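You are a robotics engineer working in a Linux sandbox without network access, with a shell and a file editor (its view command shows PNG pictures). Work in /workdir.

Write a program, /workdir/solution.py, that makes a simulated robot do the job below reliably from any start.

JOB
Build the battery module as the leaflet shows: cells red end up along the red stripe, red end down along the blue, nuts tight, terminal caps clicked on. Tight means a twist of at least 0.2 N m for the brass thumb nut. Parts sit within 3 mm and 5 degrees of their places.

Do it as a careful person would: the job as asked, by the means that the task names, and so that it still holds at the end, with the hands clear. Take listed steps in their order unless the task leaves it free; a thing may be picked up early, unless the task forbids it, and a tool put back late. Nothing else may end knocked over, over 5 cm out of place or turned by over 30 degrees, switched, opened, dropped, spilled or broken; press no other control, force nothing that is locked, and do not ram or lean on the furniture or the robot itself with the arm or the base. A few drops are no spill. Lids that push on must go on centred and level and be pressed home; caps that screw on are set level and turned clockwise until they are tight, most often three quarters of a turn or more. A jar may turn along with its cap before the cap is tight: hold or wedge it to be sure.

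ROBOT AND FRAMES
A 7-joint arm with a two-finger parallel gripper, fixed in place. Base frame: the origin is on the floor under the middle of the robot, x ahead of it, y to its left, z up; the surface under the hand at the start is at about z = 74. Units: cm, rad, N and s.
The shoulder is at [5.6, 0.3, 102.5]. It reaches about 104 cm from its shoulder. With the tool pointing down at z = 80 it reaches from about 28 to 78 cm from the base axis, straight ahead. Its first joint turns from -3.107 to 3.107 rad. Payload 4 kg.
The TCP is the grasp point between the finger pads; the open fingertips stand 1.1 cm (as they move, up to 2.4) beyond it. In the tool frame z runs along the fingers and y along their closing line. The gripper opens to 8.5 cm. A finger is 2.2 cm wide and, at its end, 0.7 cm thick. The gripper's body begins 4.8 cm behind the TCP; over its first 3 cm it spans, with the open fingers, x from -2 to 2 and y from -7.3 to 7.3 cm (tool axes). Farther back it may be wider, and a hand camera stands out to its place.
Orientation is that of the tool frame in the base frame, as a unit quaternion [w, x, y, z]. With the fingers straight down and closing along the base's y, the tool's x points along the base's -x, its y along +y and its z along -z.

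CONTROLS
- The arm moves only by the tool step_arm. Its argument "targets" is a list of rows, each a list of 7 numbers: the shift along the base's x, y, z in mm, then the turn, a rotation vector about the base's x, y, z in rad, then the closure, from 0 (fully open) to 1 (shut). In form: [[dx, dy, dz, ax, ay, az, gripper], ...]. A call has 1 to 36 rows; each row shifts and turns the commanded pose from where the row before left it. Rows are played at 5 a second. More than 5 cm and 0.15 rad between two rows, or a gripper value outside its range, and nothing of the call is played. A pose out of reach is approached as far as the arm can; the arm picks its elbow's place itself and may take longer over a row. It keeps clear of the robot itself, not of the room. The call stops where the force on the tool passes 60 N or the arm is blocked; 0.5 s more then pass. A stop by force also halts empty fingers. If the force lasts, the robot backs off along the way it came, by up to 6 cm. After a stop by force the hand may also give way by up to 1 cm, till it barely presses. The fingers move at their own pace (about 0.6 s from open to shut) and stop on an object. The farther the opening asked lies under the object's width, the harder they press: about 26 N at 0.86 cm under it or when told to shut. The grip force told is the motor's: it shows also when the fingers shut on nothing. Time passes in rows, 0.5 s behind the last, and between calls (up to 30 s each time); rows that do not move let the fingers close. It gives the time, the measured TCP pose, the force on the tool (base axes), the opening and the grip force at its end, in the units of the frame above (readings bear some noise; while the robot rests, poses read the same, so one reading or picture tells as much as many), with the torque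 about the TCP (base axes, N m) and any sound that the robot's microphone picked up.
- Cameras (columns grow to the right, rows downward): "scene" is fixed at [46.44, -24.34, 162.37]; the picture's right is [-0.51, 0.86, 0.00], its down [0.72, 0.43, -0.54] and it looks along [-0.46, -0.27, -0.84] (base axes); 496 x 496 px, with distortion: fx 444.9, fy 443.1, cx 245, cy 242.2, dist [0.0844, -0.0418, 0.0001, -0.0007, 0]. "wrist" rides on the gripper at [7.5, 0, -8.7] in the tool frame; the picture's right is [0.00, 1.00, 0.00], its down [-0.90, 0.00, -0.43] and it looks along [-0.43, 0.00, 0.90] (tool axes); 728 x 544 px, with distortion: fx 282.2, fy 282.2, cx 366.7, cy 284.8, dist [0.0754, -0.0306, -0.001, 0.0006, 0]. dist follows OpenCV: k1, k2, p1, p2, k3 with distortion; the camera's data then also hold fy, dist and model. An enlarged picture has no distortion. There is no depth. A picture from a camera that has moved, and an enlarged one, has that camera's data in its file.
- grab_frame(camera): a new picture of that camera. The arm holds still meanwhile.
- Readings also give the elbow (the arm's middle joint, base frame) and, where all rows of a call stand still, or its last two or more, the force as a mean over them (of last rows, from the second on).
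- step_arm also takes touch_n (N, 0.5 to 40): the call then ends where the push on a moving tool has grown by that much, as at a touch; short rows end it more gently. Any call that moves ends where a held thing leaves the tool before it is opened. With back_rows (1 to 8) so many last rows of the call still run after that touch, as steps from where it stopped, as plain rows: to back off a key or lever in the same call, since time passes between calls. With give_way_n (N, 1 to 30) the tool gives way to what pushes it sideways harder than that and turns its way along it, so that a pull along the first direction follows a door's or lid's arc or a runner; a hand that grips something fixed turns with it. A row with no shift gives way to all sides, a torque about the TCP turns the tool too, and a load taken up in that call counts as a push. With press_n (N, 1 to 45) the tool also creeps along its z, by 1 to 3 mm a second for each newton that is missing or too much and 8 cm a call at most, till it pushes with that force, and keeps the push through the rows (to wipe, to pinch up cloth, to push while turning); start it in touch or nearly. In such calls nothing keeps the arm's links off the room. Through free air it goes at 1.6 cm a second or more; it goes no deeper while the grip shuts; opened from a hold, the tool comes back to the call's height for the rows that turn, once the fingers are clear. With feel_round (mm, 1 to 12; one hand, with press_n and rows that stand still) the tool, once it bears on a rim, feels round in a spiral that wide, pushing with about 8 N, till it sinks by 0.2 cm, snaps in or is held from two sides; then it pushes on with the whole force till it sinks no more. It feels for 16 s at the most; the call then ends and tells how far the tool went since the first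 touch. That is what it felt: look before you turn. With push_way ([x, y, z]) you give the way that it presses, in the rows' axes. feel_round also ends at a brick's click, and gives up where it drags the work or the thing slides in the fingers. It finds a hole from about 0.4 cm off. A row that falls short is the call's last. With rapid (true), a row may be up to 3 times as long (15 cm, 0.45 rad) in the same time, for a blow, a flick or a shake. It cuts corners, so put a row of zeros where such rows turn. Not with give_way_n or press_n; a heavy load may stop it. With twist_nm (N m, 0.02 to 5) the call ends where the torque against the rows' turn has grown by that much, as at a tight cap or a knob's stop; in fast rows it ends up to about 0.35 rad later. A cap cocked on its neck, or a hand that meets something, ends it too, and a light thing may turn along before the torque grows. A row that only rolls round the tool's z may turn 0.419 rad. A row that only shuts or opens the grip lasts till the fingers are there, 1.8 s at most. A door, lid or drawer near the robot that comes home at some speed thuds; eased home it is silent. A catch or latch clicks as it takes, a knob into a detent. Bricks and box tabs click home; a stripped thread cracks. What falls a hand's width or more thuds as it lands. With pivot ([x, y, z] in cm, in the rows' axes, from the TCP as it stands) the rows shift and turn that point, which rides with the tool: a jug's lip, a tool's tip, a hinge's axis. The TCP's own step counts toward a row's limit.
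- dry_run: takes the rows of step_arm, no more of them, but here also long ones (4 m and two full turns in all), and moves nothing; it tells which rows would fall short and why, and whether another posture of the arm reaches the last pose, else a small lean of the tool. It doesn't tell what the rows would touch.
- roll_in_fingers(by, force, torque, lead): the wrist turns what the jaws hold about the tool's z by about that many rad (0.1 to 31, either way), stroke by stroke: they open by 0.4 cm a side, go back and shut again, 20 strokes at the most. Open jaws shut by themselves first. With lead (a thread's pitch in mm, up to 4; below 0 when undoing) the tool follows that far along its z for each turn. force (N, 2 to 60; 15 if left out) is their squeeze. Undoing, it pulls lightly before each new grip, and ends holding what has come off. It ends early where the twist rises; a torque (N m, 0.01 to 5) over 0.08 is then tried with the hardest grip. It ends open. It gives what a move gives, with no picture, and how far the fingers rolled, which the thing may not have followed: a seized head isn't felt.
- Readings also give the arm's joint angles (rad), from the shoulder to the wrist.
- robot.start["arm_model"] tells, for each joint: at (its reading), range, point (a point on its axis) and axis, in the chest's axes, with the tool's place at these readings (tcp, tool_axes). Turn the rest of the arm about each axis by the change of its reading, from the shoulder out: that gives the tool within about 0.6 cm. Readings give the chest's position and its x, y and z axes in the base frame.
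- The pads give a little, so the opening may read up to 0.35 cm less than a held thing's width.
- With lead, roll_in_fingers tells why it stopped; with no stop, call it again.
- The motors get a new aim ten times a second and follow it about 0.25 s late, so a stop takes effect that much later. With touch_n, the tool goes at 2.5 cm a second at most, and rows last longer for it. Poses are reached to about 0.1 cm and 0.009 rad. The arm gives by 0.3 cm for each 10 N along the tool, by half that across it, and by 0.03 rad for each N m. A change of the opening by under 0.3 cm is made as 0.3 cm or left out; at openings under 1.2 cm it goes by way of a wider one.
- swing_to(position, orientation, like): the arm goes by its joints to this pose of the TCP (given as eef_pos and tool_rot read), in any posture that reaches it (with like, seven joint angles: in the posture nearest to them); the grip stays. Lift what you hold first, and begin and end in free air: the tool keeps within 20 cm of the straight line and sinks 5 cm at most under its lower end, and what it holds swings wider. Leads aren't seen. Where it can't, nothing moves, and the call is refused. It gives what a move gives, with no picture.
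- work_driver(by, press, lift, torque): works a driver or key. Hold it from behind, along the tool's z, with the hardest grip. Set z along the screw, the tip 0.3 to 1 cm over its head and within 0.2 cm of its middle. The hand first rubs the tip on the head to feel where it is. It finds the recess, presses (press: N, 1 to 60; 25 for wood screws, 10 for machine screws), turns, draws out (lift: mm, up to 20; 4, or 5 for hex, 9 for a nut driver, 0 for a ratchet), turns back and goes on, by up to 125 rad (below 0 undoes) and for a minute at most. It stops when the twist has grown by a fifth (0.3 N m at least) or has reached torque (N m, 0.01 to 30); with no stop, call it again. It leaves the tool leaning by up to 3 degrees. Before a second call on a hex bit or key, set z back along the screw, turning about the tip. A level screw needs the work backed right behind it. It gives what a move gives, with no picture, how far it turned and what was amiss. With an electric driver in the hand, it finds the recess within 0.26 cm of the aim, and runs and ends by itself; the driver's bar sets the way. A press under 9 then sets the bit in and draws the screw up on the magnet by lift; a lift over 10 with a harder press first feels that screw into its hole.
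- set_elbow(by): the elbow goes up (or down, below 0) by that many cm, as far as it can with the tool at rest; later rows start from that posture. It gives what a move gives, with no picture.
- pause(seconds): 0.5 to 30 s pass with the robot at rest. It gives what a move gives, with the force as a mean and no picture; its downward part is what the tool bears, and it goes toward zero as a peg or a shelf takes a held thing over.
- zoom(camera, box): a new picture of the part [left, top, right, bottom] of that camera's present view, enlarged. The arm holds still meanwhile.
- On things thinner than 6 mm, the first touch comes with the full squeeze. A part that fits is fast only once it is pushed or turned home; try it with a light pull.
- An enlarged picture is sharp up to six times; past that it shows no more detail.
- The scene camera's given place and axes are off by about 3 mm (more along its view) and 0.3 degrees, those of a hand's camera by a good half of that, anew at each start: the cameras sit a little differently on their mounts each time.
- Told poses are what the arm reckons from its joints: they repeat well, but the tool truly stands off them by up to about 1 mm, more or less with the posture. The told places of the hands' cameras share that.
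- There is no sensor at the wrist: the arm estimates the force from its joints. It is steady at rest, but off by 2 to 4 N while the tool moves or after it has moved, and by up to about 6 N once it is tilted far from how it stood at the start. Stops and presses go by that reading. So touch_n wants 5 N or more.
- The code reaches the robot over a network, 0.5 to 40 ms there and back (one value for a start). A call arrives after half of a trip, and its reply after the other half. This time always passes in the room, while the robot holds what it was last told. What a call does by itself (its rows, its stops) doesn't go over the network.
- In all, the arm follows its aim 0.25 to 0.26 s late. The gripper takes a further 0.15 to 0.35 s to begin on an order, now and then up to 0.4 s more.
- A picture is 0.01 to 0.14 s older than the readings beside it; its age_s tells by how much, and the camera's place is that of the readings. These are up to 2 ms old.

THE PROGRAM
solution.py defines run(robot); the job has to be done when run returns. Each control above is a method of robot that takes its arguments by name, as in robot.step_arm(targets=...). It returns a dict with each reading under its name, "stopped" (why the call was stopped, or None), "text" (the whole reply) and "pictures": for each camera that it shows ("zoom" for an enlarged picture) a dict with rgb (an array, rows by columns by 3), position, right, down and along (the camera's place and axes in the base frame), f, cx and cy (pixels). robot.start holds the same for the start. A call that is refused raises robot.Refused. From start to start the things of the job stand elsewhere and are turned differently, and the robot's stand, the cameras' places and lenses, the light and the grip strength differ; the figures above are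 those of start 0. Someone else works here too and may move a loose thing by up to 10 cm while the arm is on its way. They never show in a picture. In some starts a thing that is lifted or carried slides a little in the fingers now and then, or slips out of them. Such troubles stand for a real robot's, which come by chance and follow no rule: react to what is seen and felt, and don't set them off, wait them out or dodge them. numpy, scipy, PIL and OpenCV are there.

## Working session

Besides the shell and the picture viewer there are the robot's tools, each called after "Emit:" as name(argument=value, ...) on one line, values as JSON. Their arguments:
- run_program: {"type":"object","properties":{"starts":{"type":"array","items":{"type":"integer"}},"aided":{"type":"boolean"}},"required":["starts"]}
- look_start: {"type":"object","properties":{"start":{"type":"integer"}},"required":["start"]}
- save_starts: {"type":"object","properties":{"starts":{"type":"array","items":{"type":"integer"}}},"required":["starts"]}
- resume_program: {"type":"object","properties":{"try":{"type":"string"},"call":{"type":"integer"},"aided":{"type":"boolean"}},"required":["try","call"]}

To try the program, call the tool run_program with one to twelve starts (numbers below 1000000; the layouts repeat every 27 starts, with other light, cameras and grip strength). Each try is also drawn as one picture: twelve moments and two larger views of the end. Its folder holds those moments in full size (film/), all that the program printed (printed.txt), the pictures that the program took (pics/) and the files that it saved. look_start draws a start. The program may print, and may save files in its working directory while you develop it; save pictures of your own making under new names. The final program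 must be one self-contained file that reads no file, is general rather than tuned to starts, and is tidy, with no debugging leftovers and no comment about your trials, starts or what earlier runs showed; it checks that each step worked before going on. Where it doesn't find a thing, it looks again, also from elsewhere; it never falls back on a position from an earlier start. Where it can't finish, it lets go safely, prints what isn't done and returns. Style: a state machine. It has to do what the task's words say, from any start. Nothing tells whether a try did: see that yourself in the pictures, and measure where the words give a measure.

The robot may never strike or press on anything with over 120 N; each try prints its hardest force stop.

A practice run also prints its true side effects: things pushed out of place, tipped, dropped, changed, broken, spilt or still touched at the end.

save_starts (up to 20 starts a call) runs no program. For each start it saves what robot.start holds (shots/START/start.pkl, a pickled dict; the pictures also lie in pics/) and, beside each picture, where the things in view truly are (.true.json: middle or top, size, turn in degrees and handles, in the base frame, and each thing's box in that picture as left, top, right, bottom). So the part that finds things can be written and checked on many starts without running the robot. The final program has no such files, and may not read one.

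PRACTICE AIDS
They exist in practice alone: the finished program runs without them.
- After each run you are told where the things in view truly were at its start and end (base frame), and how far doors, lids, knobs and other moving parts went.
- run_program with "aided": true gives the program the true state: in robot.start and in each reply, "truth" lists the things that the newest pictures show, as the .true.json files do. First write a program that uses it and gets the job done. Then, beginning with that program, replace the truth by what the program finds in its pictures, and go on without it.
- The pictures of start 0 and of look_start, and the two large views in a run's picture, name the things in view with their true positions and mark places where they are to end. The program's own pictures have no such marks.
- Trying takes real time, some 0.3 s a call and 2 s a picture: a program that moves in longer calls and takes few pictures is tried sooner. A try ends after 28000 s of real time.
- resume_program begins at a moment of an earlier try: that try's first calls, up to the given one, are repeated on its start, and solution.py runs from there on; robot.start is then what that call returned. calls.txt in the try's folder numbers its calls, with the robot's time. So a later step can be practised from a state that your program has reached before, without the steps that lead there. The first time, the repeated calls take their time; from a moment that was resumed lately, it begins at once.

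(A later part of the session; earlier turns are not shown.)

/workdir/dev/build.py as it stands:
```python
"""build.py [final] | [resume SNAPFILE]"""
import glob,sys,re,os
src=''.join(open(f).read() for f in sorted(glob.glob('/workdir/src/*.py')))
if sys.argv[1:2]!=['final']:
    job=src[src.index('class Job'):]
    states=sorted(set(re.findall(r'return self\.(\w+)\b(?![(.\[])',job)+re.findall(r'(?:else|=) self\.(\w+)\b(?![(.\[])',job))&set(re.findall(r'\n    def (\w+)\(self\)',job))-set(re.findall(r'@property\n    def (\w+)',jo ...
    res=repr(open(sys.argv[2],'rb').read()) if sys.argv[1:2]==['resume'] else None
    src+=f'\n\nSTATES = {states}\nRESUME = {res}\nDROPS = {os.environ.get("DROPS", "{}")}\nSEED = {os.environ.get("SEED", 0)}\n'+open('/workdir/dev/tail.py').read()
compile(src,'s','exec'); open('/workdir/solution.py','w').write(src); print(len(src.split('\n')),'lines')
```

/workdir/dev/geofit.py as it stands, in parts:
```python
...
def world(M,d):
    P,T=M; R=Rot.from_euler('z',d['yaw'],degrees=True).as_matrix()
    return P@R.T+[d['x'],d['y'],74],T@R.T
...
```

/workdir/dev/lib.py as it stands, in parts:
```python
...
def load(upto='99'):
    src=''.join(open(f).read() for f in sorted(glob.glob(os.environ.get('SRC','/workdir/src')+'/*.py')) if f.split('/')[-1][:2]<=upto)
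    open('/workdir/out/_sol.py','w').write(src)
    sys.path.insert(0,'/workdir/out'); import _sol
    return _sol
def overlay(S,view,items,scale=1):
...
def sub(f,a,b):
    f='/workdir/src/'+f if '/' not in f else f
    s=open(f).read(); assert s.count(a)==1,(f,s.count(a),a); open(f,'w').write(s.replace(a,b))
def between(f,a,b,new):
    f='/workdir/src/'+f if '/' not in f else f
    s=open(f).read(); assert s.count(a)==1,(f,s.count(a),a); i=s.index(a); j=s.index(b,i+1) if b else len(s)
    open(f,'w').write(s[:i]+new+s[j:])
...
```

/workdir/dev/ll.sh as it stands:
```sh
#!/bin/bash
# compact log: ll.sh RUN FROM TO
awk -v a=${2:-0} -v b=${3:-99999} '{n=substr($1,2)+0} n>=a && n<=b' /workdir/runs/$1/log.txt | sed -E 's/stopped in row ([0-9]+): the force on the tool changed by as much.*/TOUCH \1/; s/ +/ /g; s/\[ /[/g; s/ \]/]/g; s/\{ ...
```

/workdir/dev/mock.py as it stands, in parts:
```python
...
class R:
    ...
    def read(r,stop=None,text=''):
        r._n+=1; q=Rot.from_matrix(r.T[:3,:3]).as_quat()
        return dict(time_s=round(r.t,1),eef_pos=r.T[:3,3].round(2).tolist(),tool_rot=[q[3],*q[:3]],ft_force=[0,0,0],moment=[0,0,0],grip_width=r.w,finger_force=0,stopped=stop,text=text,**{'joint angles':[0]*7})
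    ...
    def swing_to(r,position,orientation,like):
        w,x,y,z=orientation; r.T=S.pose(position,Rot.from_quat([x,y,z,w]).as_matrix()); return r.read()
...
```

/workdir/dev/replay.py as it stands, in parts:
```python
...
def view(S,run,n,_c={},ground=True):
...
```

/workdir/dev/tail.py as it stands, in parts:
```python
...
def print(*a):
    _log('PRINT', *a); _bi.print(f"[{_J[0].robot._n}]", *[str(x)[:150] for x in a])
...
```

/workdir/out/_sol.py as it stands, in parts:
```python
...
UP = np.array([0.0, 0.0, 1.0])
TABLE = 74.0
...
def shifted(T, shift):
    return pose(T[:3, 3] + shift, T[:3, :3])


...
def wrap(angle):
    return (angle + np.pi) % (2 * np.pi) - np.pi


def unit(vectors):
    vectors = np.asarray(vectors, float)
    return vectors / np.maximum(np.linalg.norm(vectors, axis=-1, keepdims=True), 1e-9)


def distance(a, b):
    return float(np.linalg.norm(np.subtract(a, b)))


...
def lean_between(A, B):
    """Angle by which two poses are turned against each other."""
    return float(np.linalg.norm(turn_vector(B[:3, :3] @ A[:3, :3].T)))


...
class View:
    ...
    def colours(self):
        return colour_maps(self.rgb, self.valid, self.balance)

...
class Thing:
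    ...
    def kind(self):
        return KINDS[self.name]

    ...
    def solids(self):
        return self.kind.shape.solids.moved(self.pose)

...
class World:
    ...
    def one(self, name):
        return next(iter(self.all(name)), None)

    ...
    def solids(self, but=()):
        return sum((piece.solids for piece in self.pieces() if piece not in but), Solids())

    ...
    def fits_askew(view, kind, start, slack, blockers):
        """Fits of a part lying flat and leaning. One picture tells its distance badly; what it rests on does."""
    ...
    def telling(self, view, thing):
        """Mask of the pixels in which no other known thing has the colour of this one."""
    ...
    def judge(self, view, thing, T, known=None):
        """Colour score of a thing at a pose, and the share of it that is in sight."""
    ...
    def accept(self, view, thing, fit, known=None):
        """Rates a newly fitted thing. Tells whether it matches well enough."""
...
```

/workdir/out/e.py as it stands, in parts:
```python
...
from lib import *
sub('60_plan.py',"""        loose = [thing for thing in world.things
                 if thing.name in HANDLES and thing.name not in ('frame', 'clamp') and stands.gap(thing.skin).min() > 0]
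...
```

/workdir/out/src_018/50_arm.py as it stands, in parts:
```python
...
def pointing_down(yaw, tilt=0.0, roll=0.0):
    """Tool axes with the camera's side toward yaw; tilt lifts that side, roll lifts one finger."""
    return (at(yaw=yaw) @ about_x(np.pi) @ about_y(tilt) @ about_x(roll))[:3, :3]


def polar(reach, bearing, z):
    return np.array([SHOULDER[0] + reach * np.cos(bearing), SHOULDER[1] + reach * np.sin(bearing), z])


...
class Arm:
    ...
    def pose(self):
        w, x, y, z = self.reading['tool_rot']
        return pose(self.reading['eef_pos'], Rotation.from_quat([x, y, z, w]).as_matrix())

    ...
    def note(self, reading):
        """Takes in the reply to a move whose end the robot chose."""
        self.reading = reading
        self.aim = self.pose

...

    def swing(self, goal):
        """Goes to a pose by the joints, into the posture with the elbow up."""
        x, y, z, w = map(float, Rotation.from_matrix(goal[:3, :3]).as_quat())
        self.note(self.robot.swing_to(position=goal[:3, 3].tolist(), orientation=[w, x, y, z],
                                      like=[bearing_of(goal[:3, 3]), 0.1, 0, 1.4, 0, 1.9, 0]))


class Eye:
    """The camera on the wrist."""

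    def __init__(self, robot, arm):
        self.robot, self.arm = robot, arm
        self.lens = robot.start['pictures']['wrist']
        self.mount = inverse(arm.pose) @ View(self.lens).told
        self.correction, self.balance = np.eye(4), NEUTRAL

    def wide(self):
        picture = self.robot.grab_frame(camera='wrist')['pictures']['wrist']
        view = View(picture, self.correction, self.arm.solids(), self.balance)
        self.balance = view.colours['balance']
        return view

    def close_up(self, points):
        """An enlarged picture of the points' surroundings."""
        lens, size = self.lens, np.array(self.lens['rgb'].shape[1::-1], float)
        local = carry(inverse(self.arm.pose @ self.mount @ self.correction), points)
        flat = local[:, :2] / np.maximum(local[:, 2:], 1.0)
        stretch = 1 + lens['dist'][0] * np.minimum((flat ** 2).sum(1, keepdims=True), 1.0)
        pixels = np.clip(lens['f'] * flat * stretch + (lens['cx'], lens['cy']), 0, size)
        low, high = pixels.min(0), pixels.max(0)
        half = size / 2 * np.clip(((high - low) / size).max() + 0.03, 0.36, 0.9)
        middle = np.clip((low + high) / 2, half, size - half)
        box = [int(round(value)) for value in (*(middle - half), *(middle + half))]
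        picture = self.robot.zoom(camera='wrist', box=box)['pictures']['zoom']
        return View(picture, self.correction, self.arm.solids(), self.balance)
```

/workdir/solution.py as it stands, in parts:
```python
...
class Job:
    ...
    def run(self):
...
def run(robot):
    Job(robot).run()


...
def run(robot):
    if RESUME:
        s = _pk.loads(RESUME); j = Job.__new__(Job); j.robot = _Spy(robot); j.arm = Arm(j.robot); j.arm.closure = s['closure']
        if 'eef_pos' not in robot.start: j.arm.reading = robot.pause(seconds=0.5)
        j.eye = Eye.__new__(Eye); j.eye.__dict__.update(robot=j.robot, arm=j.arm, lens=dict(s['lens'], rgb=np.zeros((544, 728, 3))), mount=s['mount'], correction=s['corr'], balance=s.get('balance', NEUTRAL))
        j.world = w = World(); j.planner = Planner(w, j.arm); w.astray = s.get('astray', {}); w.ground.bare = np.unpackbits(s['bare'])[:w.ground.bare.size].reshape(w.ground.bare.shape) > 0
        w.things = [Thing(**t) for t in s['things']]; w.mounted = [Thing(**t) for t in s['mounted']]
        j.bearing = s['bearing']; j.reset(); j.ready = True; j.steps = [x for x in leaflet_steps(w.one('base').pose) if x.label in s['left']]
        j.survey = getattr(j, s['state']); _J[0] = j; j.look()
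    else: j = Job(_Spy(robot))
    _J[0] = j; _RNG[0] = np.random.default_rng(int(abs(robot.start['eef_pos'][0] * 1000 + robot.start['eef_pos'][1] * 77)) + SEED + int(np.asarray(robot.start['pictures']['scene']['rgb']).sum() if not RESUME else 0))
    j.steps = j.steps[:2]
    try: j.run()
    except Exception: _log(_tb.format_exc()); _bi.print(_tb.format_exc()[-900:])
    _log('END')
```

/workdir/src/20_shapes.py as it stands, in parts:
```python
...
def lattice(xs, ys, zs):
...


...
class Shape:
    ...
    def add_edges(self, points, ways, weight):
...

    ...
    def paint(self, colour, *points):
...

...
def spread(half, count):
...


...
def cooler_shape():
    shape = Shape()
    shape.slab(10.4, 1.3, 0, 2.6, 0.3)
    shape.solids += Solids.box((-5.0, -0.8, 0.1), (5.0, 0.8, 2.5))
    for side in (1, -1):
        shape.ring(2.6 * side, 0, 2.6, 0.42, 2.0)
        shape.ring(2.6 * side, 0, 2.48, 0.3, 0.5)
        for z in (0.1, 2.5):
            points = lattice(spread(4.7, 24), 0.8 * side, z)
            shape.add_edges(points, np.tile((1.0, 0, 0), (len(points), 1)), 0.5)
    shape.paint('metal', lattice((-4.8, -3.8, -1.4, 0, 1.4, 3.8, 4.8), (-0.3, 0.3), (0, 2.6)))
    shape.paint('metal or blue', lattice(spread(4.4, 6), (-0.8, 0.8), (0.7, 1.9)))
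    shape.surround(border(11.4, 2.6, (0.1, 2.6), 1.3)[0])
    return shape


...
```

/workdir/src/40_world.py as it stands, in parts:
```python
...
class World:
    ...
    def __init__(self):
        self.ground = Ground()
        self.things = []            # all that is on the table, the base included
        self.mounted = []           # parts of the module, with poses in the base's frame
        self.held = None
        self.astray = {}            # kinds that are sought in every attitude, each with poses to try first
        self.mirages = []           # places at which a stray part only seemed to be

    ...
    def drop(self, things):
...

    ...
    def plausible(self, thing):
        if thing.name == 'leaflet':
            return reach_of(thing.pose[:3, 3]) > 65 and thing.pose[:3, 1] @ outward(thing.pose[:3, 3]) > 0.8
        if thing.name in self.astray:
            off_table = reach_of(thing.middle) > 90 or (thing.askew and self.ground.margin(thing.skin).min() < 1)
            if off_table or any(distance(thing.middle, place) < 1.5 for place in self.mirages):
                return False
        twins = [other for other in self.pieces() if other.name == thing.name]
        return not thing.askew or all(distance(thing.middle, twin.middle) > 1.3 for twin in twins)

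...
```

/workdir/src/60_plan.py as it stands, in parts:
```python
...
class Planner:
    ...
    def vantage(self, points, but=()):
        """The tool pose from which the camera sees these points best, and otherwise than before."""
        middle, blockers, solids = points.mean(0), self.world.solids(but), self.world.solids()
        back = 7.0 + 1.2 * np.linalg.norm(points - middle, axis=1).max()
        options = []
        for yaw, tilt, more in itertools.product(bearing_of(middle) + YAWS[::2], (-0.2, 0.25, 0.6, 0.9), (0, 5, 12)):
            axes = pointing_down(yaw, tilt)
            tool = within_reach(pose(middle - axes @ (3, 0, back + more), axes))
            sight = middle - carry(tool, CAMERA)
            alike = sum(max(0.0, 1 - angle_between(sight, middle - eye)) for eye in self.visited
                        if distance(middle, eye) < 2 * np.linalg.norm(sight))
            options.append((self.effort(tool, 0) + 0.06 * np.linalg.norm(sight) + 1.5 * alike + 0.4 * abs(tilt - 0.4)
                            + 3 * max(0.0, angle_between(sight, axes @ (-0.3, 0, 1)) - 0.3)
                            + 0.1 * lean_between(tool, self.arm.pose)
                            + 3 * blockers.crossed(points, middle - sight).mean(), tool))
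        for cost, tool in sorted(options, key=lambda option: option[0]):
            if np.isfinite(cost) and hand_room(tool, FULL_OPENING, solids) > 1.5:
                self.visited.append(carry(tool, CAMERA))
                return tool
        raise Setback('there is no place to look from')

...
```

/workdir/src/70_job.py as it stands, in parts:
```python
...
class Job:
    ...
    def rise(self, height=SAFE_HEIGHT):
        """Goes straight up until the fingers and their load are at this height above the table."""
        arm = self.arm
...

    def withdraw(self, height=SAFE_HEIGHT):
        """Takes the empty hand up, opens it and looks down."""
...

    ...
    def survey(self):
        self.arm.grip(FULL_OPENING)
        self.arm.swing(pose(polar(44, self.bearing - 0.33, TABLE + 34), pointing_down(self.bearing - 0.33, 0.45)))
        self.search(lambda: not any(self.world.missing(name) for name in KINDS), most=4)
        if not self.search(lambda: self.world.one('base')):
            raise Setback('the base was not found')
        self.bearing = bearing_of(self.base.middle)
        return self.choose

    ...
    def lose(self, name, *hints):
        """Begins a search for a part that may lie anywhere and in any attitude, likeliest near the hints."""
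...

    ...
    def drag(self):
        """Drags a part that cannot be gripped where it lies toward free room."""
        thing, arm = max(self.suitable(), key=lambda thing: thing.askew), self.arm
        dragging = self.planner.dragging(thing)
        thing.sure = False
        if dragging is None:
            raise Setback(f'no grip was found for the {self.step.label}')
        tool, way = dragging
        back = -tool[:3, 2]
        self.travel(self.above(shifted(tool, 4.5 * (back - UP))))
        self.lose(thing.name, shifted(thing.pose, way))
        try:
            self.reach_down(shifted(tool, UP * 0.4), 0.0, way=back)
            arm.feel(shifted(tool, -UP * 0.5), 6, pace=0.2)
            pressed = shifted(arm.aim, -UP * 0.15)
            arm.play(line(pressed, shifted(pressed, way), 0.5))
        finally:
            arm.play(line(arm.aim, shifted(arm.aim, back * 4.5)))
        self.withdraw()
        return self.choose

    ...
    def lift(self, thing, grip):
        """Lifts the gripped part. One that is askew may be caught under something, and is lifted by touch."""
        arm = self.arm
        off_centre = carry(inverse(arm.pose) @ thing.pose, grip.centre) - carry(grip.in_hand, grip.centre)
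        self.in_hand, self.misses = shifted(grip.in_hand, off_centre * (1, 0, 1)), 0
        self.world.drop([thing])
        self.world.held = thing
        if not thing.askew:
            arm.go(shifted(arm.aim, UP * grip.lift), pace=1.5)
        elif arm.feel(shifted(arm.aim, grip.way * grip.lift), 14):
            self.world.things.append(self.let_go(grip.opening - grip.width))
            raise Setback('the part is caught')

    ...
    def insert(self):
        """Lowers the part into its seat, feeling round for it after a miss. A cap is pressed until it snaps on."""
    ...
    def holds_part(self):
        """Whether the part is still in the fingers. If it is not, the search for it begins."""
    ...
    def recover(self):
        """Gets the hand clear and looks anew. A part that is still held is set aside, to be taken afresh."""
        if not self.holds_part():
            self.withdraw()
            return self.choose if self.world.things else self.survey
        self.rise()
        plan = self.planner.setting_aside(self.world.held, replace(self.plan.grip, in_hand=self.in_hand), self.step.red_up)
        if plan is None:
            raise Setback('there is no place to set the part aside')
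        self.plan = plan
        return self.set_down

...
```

View /workdir/out/m.png

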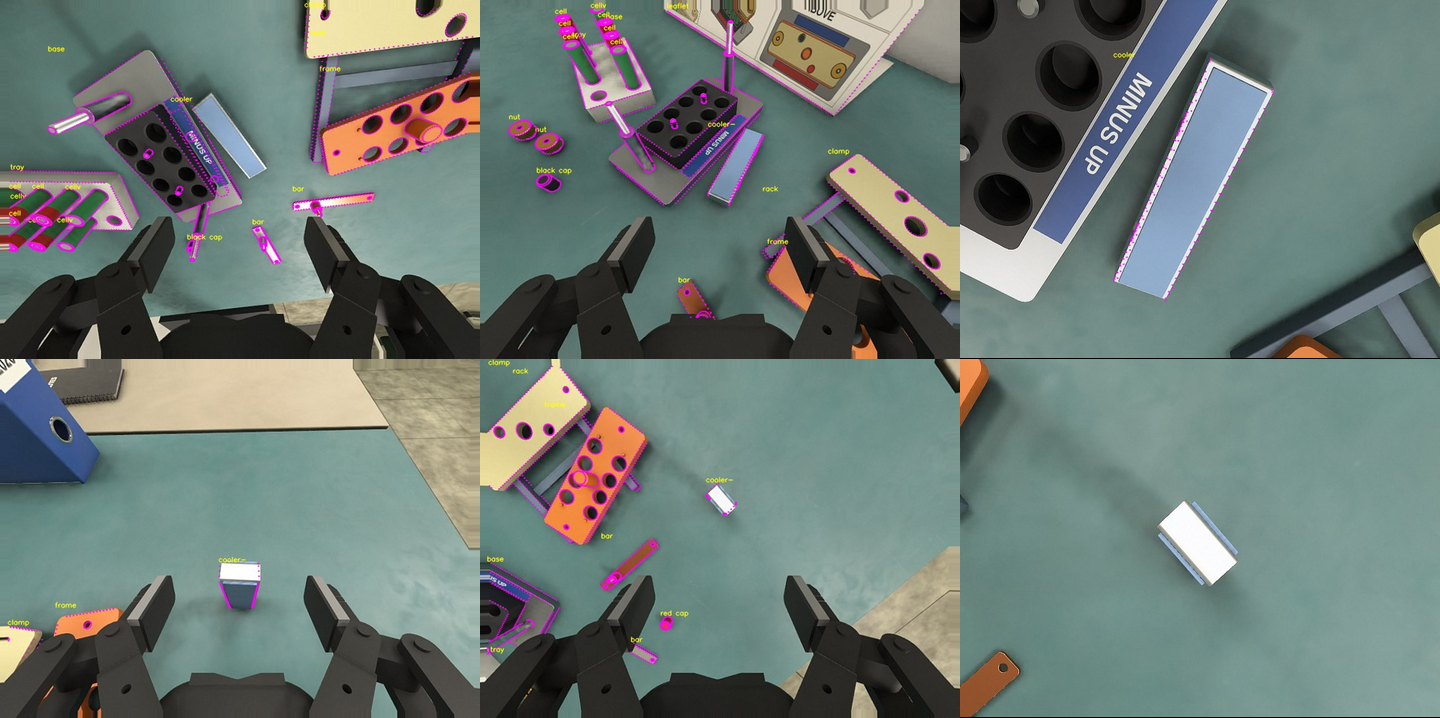

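```bash
cd /workdir && python - <<'E'
import re,glob
for f in sorted(glob.glob('runs/01[3-9]*/log.txt')+glob.glob('runs/020*/log.txt')):
    v=[(int(m.group(1)),float(m.group(2))) for m in re.finditer(r'^\[(\d+) .*j37 (\S+) ',open(f).read(),re.M)]
    if v: print(f[5:17],'max|j3|',max(abs(x) for _,x in v),'n>0.8',sum(abs(x)>.8 for _,x in v),'of',len(v), 'first',[n for n,x in v if abs(x)>.8][:1])
E
grep "j37" runs/020_start59/log.txt | sed 's/F \[.*\] w/w/' | awk '{printf "%s ",$1; for(i=1;i<=NF;i++) if($i=="j37") printf "%s/%s ",$(i+1),$(i+2); if($3=="set_elbow") printf "ELBOW "}' | fold -w 220; echo; W=200 dev/ll.sh 020_start59 180 186
```

```text
013_start1/l max|j3| 1.0 n>0.8 6 of 333 first [107]
013_start11/ max|j3| 1.0 n>0.8 6 of 313 first [109]
013_start12/ max|j3| 0.7 n>0.8 0 of 267 first []
013_start13/ max|j3| 0.3 n>0.8 0 of 18 first []
013_start27/ max|j3| 1.0 n>0.8 6 of 318 first [124]
013_start29/ max|j3| 0.9 n>0.8 1 of 363 first [394]
013_start30/ max|j3| 0.9 n>0.8 6 of 320 first [100]
013_start34/ max|j3| 1.2 n>0.8 17 of 213 first [134]
013_start4/l max|j3| 1.1 n>0.8 6 of 323 first [106]
013_start5/l max|j3| 1.0 n>0.8 6 of 308 first [109]
013_start6/l max|j3| 1.0 n>0.8 5 of 322 first [124]
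013_start8/l max|j3| 1.0 n>0.8 27 of 301 first [24]
017_start12/ max|j3| 1.0 n>0.8 13 of 306 first [112]
017_start13/ max|j3| 0.3 n>0.8 0 of 44 first []
017_start29/ max|j3| 0.9 n>0.8 7 of 333 first [115]
017_start34/ max|j3| 1.3 n>0.8 34 of 425 first [103]
019_start13/ max|j3| 1.0 n>0.8 12 of 396 first [141]
019_start34/ max|j3| 1.3 n>0.8 29 of 406 first [73]
019_start54/ max|j3| 0.9 n>0.8 2 of 317 first [121]
019_start55/ max|j3| 1.4 n>0.8 17 of 252 first [323]
019_start56/ max|j3| 1.5 n>0.8 38 of 351 first [346]
019_start57/ max|j3| 0.8 n>0.8 0 of 295 first []
019_start58/ max|j3| 0.7 n>0.8 0 of 315 first []
019_start59/ max|j3| 1.3 n>0.8 8 of 86 first [57]
019_start60/ max|j3| 0.7 n>0.8 0 of 308 first []
019_start62/ max|j3| 1.0 n>0.8 10 of 365 first [114]
019_start63/ max|j3| 1.4 n>0.8 7 of 304 first [61]
019_start64/ max|j3| 0.8 n>0.8 0 of 356 first []
020_start59/ max|j3| 2.0 n>0.8 56 of 132 first [28]
[3 0.1/0.1 [6 0.1/0.0 [7 0.1/0.0 [8 0.1/0.0 [9 0.1/0.0 [10 0.1/0.1 [11 0.1/0.1 [12 0.1/0.1 [13 0.1/0.1 [15 -0.7/1.9 [17 -0.0/0.9 [20 0.2/-1.0 [21 0.1/-1.1 [23 0.0/-0.9 [24 -0.0/-0.7 [26 -0.0/-0.7 [27 0.1/-1.0 [28 1.2/-1.
0 [30 1.1/-1.0 [31 1.1/-1.0 [32 1.1/-1.0 [33 1.1/-1.0 [34 1.1/-1.0 [36 0.3/0.2 [39 0.4/-0.8 [41 -0.5/1.5 [43 0.3/0.6 [45 -1.1/2.0 [47 -0.3/-0.0 [49 0.1/-1.4 [51 -0.1/0.5 [53 -0.7/1.0 [55 -0.2/1.4 [57 0.2/-1.3 [59 0.6/-2.
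0 [61 0.1/-0.9 [63 0.7/-2.0 [65 0.1/-0.9 [67 0.7/-2.0 [69 0.1/-1.0 [71 -0.1/0.5 [73 -0.3/-0.0 [75 -0.4/0.8 [78 0.5/-1.9 [80 0.2/-1.2 [82 -0.8/0.8 [84 -0.2/-0.0 [86 1.2/-2.2 [88 0.1/-0.5 [90 0.7/-1.1 [92 -0.2/-0.4 [94 0.1
/-1.7 [96 -1.2/0.4 [98 0.8/-1.7 [100 0.4/-1.4 [102 0.2/0.1 [104 1.3/-1.6 [106 0.9/-1.7 [108 0.3/-0.4 [110 0.8/-0.7 [112 0.3/0.1 [114 -0.2/1.7 [116 0.1/0.5 [119 -0.1/0.4 [121 0.0/0.5 [124 -0.5/1.6 [126 -0.5/1.6 [127 -0.5/
1.6 [129 -0.5/1.6 [130 -0.5/1.6 [131 -0.5/1.6 [132 -0.5/1.6 [133 -0.5/1.5 [134 -0.5/1.5 [136 0.9/-1.5 [137 1.0/-1.6 [139 -1.1/0.6 [141 0.3/-1.9 [142 0.4/-2.1 [144 -0.1/-0.7 [146 -0.1/-0.7 [149 0.4/-2.1 [151 0.1/0.0 [153 
0.2/0.1 [155 1.0/-1.7 [157 0.4/-0.9 [159 1.0/-1.7 [161 0.5/-1.4 [163 0.3/0.6 [165 -0.1/1.7 [167 0.3/0.6 [169 -0.1/1.8 [171 1.3/-0.6 [173 1.9/0.2 [175 2.0/1.9 [177 1.7/-2.4 [178 1.7/-2.4 [179 1.7/-2.4 [180 1.7/-2.4 [181 1
.7/-2.4 [182 1.7/-1.2 [183 1.7/-1.2 ELBOW [184 1.7/-1.2 [186 1.6/-0.4 [189 1.7/-1.4 [190 1.7/-1.4 [191 1.7/-1.5 [192 1.7/-1.5 [193 1.7/-1.5 [194 1.7/-1.5 [195 1.7/-1.5 [196 1.7/-1.2 [197 1.7/-1.2 ELBOW [198 1.7/-1.2 [200
 1.1/-0.2 [202 1.7/-2.6 [203 1.6/-2.6 [204 1.6/-2.6 [205 1.6/-2.6 [206 1.7/-1.2 [207 1.7/-1.2 ELBOW [208 1.7/-1.2 [210 1.7/0.1 [212 1.8/-0.3 [215 1.5/0.9 [217 1.5/0.9 [218 1.5/0.9 [220 1.5/0.9 [221 1.5/0.9 [222 1.5/0.9 [
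223 1.5/0.9 [224 1.5/0.9 
[180 636s] 2r [-1.513 8.025 -0.542] p [56.44, 11.55, 85.03] F [1.6, -0.7, -1.0] w 8.51 j37 1.7 -2.4 
[180 636s] PRINT Setback in choose: the arm does not get there
[180 636s] STATE recover cooling plate
[181 636s] 1r [0. 0. 2.39] p [56.37, 11.52, 87.38] F [1.0, -0.8, -1.5] w 8.51 j37 1.7 -2.4 
[182 637s] 10r [0. 0. 0.] p [56.37, 11.48, 87.37] F [1.0, -2.3, -0.6] w 8.51 j37 1.7 -1.2 
[183 639s] set_elbow {'by': 30} p [56.37, 11.49, 87.37] F [1.0, -2.3, -0.5] w 8.51 j37 1.7 -1.2 
[184 640s] 2r [0. 0. 0.] p [56.37, 11.49, 87.36] F [1.0, -2.3, -0.6] w 8.51 j37 1.7 -1.2 
[185 641s] update 185 2.9s gone [] new ['cooler[84.6 -20.4]'] missing {} cooler[84.6 -20.4 75.3]?z[-0. 0. 1.]m1.76
[185 641s] STATE choose cooling plate
[185 641s] STATE examine cooling plate
[186 641s] 17r [22.077 -30.159 0.118] p [78.46, -18.56, 87.56] F [-1.2, 0.2, 0.0] w 8.51 j37 1.6 -0.4 
```

```bash
cd /workdir && python - <<'E'
import sys; sys.path.insert(0,'dev')
from lib import *
J='70_job.py'; P='60_plan.py'
sub('20_shapes.py','''    shape.paint('metal', lattice((-4.8, -3.8, -1.4, 0, 1.4, 3.8, 4.8), (-0.3, 0.3), (0, 2.6)))
''','''    corners = lattice((-5.17, 5.17), (-0.62, 0.62), 1.3 + spread(1.1, 8))
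    shape.add_edges(corners, np.tile(UP, (len(corners), 1)), 0.5)
    shape.paint('metal', lattice((-4.8, -3.8, -1.4, 0, 1.4, 3.8, 4.8), (-0.3, 0.3), (0, 2.6)),
                lattice((-5.2, 5.2), (-0.3, 0.3), (0.5, 1.3, 2.1)))
''')
sub('40_world.py',"if off_table or any(distance(thing.middle, place) < 1.5 for place in self.mirages):","if off_table or sum(distance(thing.middle, place) < 1.5 for place in self.mirages) > 1:")
sub('40_world.py',"# places at which a stray part only seemed to be","# places at which a close look has not borne out a stray part")
sub(P,'''                            + 0.1 * lean_between(tool, self.arm.pose)
                            + 3 * blockers''','''                            + 1.5 * np.var(points @ unit(sight)) / np.var(points, axis=0).sum()
                            + 0.1 * lean_between(tool, self.arm.pose)
                            + 3 * blockers''')
sub(J,'''        thing.sure = False
        if dragging is None:
            raise''','''        if dragging is None:
            thing.sure = False
            raise''')
sub(J,'''        self.lose(thing.name, shifted(thing.pose, way))
''','''        self.world.drop([thing])
        self.lose(thing.name, shifted(thing.pose, way), thing.pose)
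''')
between('50_arm.py',"    def swing(self, goal):","class Eye",'''    def swing(self, bearing):
        """Goes by the joints to a pose high over the table, in the usual posture with the elbow up."""
        self.wound = False
        x, y, z, w = map(float, Rotation.from_matrix(pointing_down(bearing, 0.45)).as_quat())
        self.note(self.robot.swing_to(position=polar(44, bearing, TABLE + 34).tolist(), orientation=[w, x, y, z],
                                      like=[float(bearing), 0.1, 0, 1.4, 0, 1.9, 0]))


''')
sub(J,"self.arm.swing(pose(polar(44, self.bearing - 0.33, TABLE + 34), pointing_down(self.bearing - 0.33, 0.45)))","self.arm.swing(wrap(self.bearing - 0.33))")
sub(J,'''        if not self.holds_part():
            self.withdraw()
            return self.choose if self.world.things else self.survey
        self.rise()
''','''        holding = self.holds_part()
        if self.arm.wound and abs(self.arm.reading['joint angles'][2]) > 1.2:
            self.rise(20)
            self.arm.swing(self.bearing)
        if not holding:
            self.withdraw()
            return self.choose if self.world.things else self.survey
        self.rise()
''')
E
grep -n "def give_up" -A16 src/70_job.py; python dev/t_pins.py 020_start59:38:cooler 020_start59:19:cooler 020_start59:5:cooler 59:39:cooler 59:66:cooler 63:28:cooler 017_start12:31:cooler
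```

```text
700:    def give_up(self):
701-        """Lets go safely and tells what is left."""
702-        try:
703-            if self.holds_part():
704-                self.recover()()
705-            self.rise(20)
706-        except (Setback, self.robot.Refused):
707-            self.arm.play(line(self.arm.aim, shifted(self.arm.aim, -UP * 15), 0.5), touch_n=6)
708-            self.arm.grip(self.arm.opening + 1.0)
709-            self.arm.play([shifted(self.arm.aim, UP * 12)])
710-        print('Not done: ' + ', '.join(step.label for step in self.steps))
711-
712-    def finish(self):
713-        self.rise(20)
714-        print('The module is built.')
715-
716-
020_start59:38:cooler 6s [ 49.7 -46.   79.3] z[-1.    0.07  0.04] x[ 0.04 -0.01  1.  ] askew True m 2.18 sup 0.90
020_start59:19:cooler 13s [ 67.  -17.9  74.8] z[-0.35  0.93 -0.1 ] x[0.94 0.35 0.01] askew True m 1.98 sup 0.65
020_start59:5:cooler 13s [ 67.  -14.5  76.5] z[ 0.01 -0.03  1.  ] x[-0.99 -0.11  0.01] askew True m 2.21 sup 0.95
59:39:cooler 13s [ 67.  -14.5  76.6] z[0. 0. 1.] x[ 0.99  0.11 -0.  ] askew True m 2.10 sup 0.94
59:66:cooler 11s [ 66.9 -13.8  76.6] z[ 0.01 -0.01  1.  ] x[-0.99 -0.17  0.  ] askew True m 1.95 sup 0.73
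63:28:cooler 12s [ 16.3 -73.   75.3] z[-0. -0.  1.] x[-1.    0.08 -0.  ] askew False m 2.30 sup 0.92
017_start12:31:cooler 12s [37.8 16.6 75.3] z[ 0. -0.  1.] x[-0.  1.  0.] askew False m 2.28 sup 0.87
```

View /workdir/out/m.png

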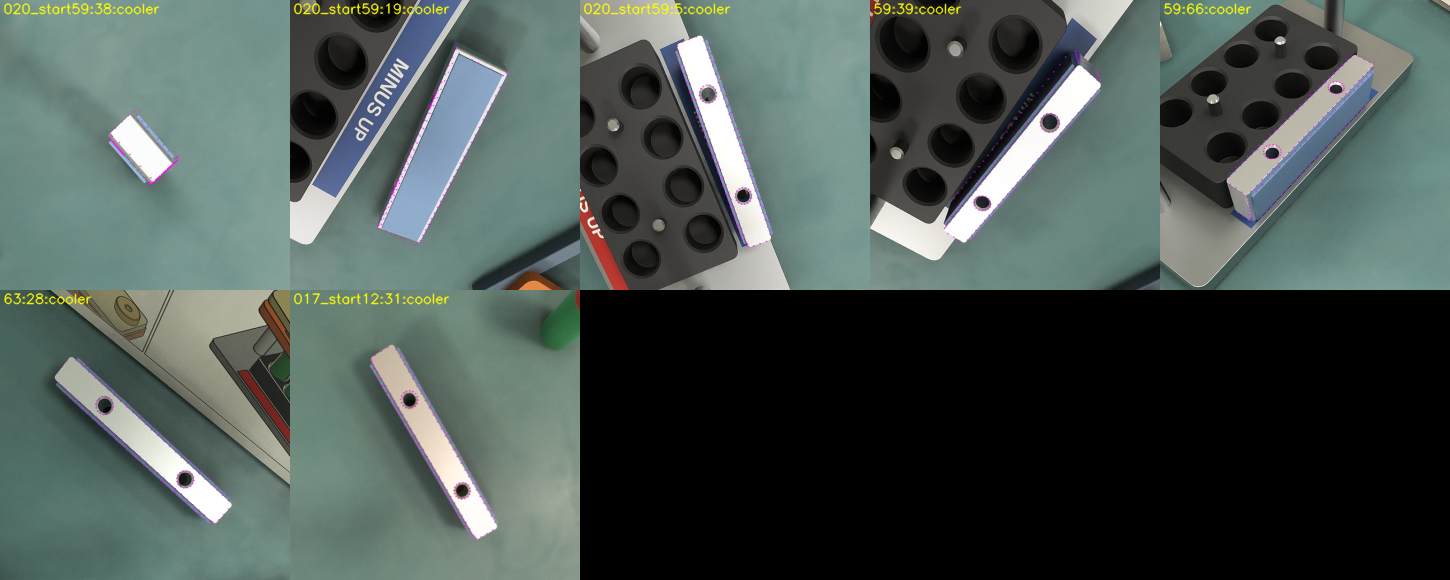

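```bash
cd /workdir && python dev/build.py resume runs/019_start59/snap0026.pkl && python - <<'E'
s=open('solution.py').read()
s=s.replace("    try: j.run()\n","    j.steps = j.steps[:1]; j.patience = 70\n    try: j.run()\n")
open('solution.py','w').write(s)
E
```

```text
2945 lines
```

Emit:
resume_program(try="019_start59", call=25)

```text
start 59: the program ran to its end; ended at 222 s after 62 calls; force stops 0; side effects: none; picture: runs/021_start59/film.png
truly, at the start (base frame, cm): module base middle [66.7, -9.9, 79.0], turned -171.0 degrees; cooling plate middle [70.8, 22.3, 75.3], turned -63.0 degrees; upper cell frame middle [64.3, -36.2, 76.8], turned -82.0 degrees; clamp plate middle [74.2, -35.0, 75.6], turned -99.0 degrees; round battery cell middle [63.4, 12.6, 77.6], turned -106.0 degrees; round battery cell middle [62.4, 9.2, 77.6], turned -106.0 degrees; round battery cell middle [61.5, 5.7, 77.6], turned -106.0 degrees; round battery cell middle [42.0, 12.4, 77.2], turned -74.0 degrees; round battery cell middle [68.1, 11.3, 77.6], turned -106.0 degrees; round battery cell middle [67.1, 7.8, 77.6], turned -106.0 degrees; round battery cell middle [66.1, 4.4, 77.6], turned -106.0 degrees; round battery cell middle [65.1, 0.9, 77.6], turned -106.0 degrees; nickel bus bar middle [45.5, -17.8, 75.3], turned 9.0 degrees; copper bus bar middle [53.8, -29.1, 75.3], turned -96.0 degrees; red terminal cap middle [43.2, -26.0, 74.8], turned -162.0 degrees; black terminal cap middle [49.8, -4.8, 74.8], turned -86.0 degrees
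truly, at the end (base frame, cm): module base middle [66.7, -9.9, 79.0], turned -171.0 degrees; cooling plate middle [67.3, -18.7, 74.8], turned -165.0 degrees; upper cell frame middle [64.3, -36.2, 76.8], turned -82.0 degrees; clamp plate middle [74.2, -35.0, 75.6], turned -99.0 degrees; round battery cell middle [63.4, 12.6, 77.6], turned -106.0 degrees; round battery cell middle [62.4, 9.2, 77.6], turned -106.0 degrees; round battery cell middle [61.5, 5.7, 77.6], turned -106.0 degrees; round battery cell middle [42.0, 12.4, 77.2], turned -74.0 degrees; round battery cell middle [68.1, 11.3, 77.6], turned -106.0 degrees; round battery cell middle [67.1, 7.8, 77.6], turned -106.0 degrees; round battery cell middle [66.1, 4.4, 77.6], turned -106.0 degrees; round battery cell middle [65.1, 0.9, 77.6], turned -106.0 degrees; nickel bus bar middle [45.5, -17.8, 75.3], turned 9.0 degrees; copper bus bar middle [53.8, -29.1, 75.3], turned -96.0 degrees; red terminal cap middle [43.2, -26.0, 74.8], turned -162.0 degrees; black terminal cap middle [49.8, -4.8, 74.8], turned -86.0 degrees
[23] Setback in take: the part is not between the fingers
[35] Setback in take: the part is not between the fingers
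[54] Setback in take: the fingers closed to 2.65 cm, not on the part
[63] Not done: cooling plate
```

```bash
cd /workdir && grep -v "   fit\|  [0-9]*r \[" runs/021_start59/log.txt | cut -c1-210 | head -70
```

```text
[2 42s]    update 2 3.6s gone [] new [] missing {'cell': 1} cooler[ 67.1 -14.4  76.5]A?z[ 0. -0.  1.]m2.20
[2 42s] STATE choose cooling plate
[2 42s] STATE examine cooling plate
[4 48s]    update 4 3.6s gone [] new [] missing {'cell': 1} cooler[ 67.1 -14.5  76.5]A?z[-0. -0.  1.]m2.20
[5 48s]    pinpoint 5 5.9s cooler ['[ 67.06 -14.45  76.56] askew True z[ 0.01 -0.03  1.  ] x[-0.99 -0.11  0.01] merit 2.20 sup 0.94']
[5 48s] STATE choose cooling plate
[5 48s] STATE choose_grip cooling plate
[5 48s] STATE make_room cooling plate
[5 48s] STATE drag cooling plate
[14 72s]    update 14 3.8s gone [] new ['cooler[ 67.  -18.4]'] missing {'cell': 1} cooler[ 67.  -18.4  74.7]A?z[-0.24  0.97  0.02]m2.19
[14 72s] STATE choose cooling plate
[14 72s] STATE examine cooling plate
[16 79s]    update 16 4.3s gone [] new ['cell[42.  12.5]'] missing {} cooler[ 67.  -18.4  74.7]A?z[-0.24  0.97  0.02]m2.18
[17 79s]    pinpoint 17 6.2s cooler ['[ 67.44 -18.36  75.27] askew True z[-0.02  0.02 -1.  ] x[-0.97 -0.25  0.01] merit 1.74 sup 0.49']
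[17 79s] STATE choose cooling plate
[17 79s] STATE choose_grip cooling plate
[17 79s] STATE approach cooling plate
[19 95s]    update 19 2.0s gone [] new [] missing {} cooler[ 67.4 -18.4  75.3]Az[-0.02  0.02 -1.  ]m1.74
[19 95s] STATE approach cooling plate
[19 95s] STATE take cooling plate
[19 95s]    plan cooler to [ 42.  -42.2  79.2] side [-1.  0.  0.] cost 13.63 w 1.6 open 3.0 z [ 0.55  0.16 -0.82] way [0. 0. 1.] c [3.94 0.   0.92]
[23 103s] PRINT Setback in take: the part is not between the fingers
[23 103s] STATE recover cooling plate
[26 106s]    update 26 3.2s gone [] new [] missing {} cooler[ 67.5 -18.4  75.2]A?z[-0.24  0.97  0.02]m2.21
[26 106s] STATE choose cooling plate
[26 106s] STATE examine cooling plate
[28 116s]    update 28 3.2s gone [] new [] missing {} cooler[ 67.5 -18.4  75.2]A?z[-0.24  0.97  0.02]m2.20
[29 116s]    pinpoint 29 5.5s cooler ['[ 67.25 -16.28  77.97] askew True z[-0.61 -0.63 -0.48] x[-0.77  0.32  0.56] merit 1.67 sup 0.54']
[29 116s] STATE choose cooling plate
[29 116s] STATE choose_grip cooling plate
[29 116s] STATE approach cooling plate
[31 130s]    update 31 1.6s gone [] new [] missing {} cooler[ 67.3 -16.3  78. ]Az[-0.61 -0.63 -0.48]m1.67
[31 130s] STATE approach cooling plate
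[31 130s] STATE take cooling plate
[31 130s]    plan cooler to [ 39.3 -39.1  79.2] side [-1.  0.  0.] cost 14.14 w 2.6 open 4.0 z [ 0.54  0.11 -0.83] way [0. 0. 1.] c [ 3.88 -0.03  1.3 ]
[35 137s] PRINT Setback in take: the part is not between the fingers
[35 137s] STATE recover cooling plate
[38 140s]    update 38 3.0s gone ['cooler[ 67.3 -16.3]'] new ['cooler[ 67.2 -18.4]'] missing {} cooler[ 67.2 -18.4  74.8]A?z[ 0.25 -0.97 -0.01]m2.26
[38 140s] STATE choose cooling plate
[38 140s] STATE examine cooling plate
[40 148s]    update 40 3.8s gone ['cooler[ 67.2 -18.4]'] new ['cooler[ 64.9 -19.5]'] missing {} cooler[ 64.9 -19.5  77.2]A?z[ 0.22 -0.92 -0.33]m1.62
[40 148s] STATE choose cooling plate
[40 148s] STATE examine cooling plate
[42 157s]    update 42 3.8s gone ['cell[63.3 12.7]', 'cooler[ 64.9 -19.5]'] new ['cell[42.4 12. ]', 'cooler[ 67.  -18.5]'] missing {} cooler[ 67.  -18.5  75.1]A?z[-0.24  0.97 -0.02]m2.26
[42 157s] STATE choose cooling plate
[42 157s] STATE examine cooling plate
[44 165s]    update 44 4.2s gone [] new [] missing {} cooler[ 67.  -18.5  75.1]A?z[-0.24  0.97 -0.02]m2.25
[45 165s]    pinpoint 45 4.9s cooler ['[ 67.3  -18.43  75.36] askew True z[ 0.01  0.02 -1.  ] x[-0.97 -0.24 -0.01] merit 1.73 sup 0.50']
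[45 165s] STATE choose cooling plate
[45 165s] STATE choose_grip cooling plate
[45 165s] STATE approach cooling plate
[47 178s]    update 47 1.3s gone [] new [] missing {} cooler[ 67.3 -18.4  75.4]Az[ 0.01  0.02 -1.  ]m1.73
[47 178s] STATE approach cooling plate
[47 178s] STATE take cooling plate
[47 178s]    plan cooler to [ 42.  -42.2  79.2] side [-1.  0.  0.] cost 13.51 w 1.6 open 3.0 z [ 0.55  0.15 -0.82] way [0. 0. 1.] c [3.94 0.   0.93]
[54 188s] PRINT Setback in take: the fingers closed to 2.65 cm, not on the part
[54 188s] STATE recover cooling plate
[57 192s]    update 57 3.6s gone [] new [] missing {} cooler[ 67.3 -18.7  74.8]A?z[ 0.27 -0.96  0.01]m2.16
[57 192s] STATE choose cooling plate
[57 192s] STATE examine cooling plate
[59 202s]    update 59 3.1s gone [] new [] missing {} cooler[ 67.3 -18.7  74.8]A?z[ 0.27 -0.96  0.01]m2.15
[60 202s]    pinpoint 60 5.0s cooler ['[ 67.34 -16.52  77.88] askew True z[-0.6  -0.64 -0.47] x[ 0.77 -0.32 -0.55] merit 1.68 sup 0.55']
[60 202s] STATE choose cooling plate
[60 202s] STATE choose_grip cooling plate
[60 202s] STATE approach cooling plate
[62 217s]    update 62 3.8s gone ['cooler[ 67.3 -16.5]'] new ['cooler[ 67.2 -18.6]'] missing {} cooler[ 67.2 -18.6  74.8]A?z[ 0.26 -0.96 -0.07]m2.06
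[63 222s] PRINT Not done: cooling plate
[63 222s] END
```

```bash
cd /workdir && cat > out/t.py <<'E'
import sys; sys.path.insert(0,'/workdir/dev')
from lib import *; import replay as R
np.set_printoptions(precision=2,suppress=True)
S=load(); ims=[]
for n in (17,29,45,60):
    v,w,s=R.view(S,'/workdir/runs/021_start59',n); th=w.one('cooler'); w.things.remove(th); solids=w.solids(); known=w.telling(v,th)
    t=S.Thing('cooler',th.pose,askew=True)
    print(n,th.middle,th.pose[:3,2],'judge',w.judge(v,t,t.pose,known))
    for f in w.fits_askew(v,t.kind,t.pose,0.4,solids):
        t2=S.Thing('cooler',f.pose,askew=True); print('   sup %.2f w %.0f'%(f.support,f.weight),t2.middle,f.pose[:3,2],np.round(w.judge(v,t2,f.pose,known),2),w.accept(v,t2,f,known),'%.2f'%t2.merit)
    im=overlay(S,v,[('',t.kind.shape,f.pose)]); hue=(v.colours['metal or blue']*255*known).astype(np.uint8)
    ims.append(np.vstack([cv2.resize(im,(380,284)),cv2.resize(np.dstack([hue,hue,np.maximum(hue,(~known*120).astype(np.uint8))]),(380,284))]))
cv2.imwrite('/workdir/out/m.png',np.hstack(ims)[...,::-1])
E
python out/t.py
```

```text
17 [ 67.04 -18.4   74.74] [-0.24  0.97  0.02] judge (np.float64(0.3172698828094987), np.float64(1.0))
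   sup 0.86 w 90 [ 67.17 -18.45  74.87] [-0.25  0.97 -0.03] [0.32 1.  ] False 1.48
   sup 0.82 w 91 [ 67.17 -18.44  74.85] [-0.25  0.97 -0.02] [0.32 1.  ] False 1.45
   sup 0.85 w 88 [ 67.17 -18.45  74.86] [-0.25  0.97 -0.03] [0.32 1.  ] False 1.46
29 [ 67.5  -18.38  75.17] [-0.24  0.97  0.02] judge (np.float64(0.6223279287682439), np.float64(1.0))
   sup 0.62 w 173 [ 67.89 -18.4   74.78] [-0.25  0.97 -0.  ] [0.31 1.  ] False 1.23
   sup 0.61 w 173 [ 67.89 -18.38  74.81] [-0.25  0.97 -0.  ] [0.31 1.  ] False 1.22
   sup 0.92 w 172 [ 67.18 -18.55  74.82] [-0.25  0.97 -0.  ] [0.32 1.  ] False 1.54
45 [ 67.04 -18.51  75.06] [-0.24  0.97 -0.02] judge (np.float64(0.3657105744298101), np.float64(1.0))
   sup 0.87 w 85 [ 67.19 -18.4   74.83] [-0.25  0.97 -0.01] [0.32 1.  ] False 1.49
   sup 0.86 w 84 [ 67.21 -18.38  74.8 ] [-0.24  0.97 -0.01] [0.32 1.  ] False 1.49
   sup 0.85 w 84 [ 67.19 -18.41  74.84] [-0.24  0.97 -0.02] [0.32 1.  ] False 1.47
60 [ 67.28 -18.72  74.8 ] [ 0.27 -0.96  0.01] judge (np.float64(0.3215566910026192), np.float64(1.0))
   sup 0.98 w 92 [ 67.31 -18.88  74.77] [ 0.26 -0.96  0.01] [0.32 1.  ] False 1.60
   sup 0.98 w 90 [ 67.32 -18.86  74.78] [ 0.26 -0.96  0.  ] [0.32 1.  ] False 1.60
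   sup 0.97 w 88 [ 67.3  -18.86  74.79] [ 0.26 -0.96  0.  ] [0.32 1.  ] False 1.59
```

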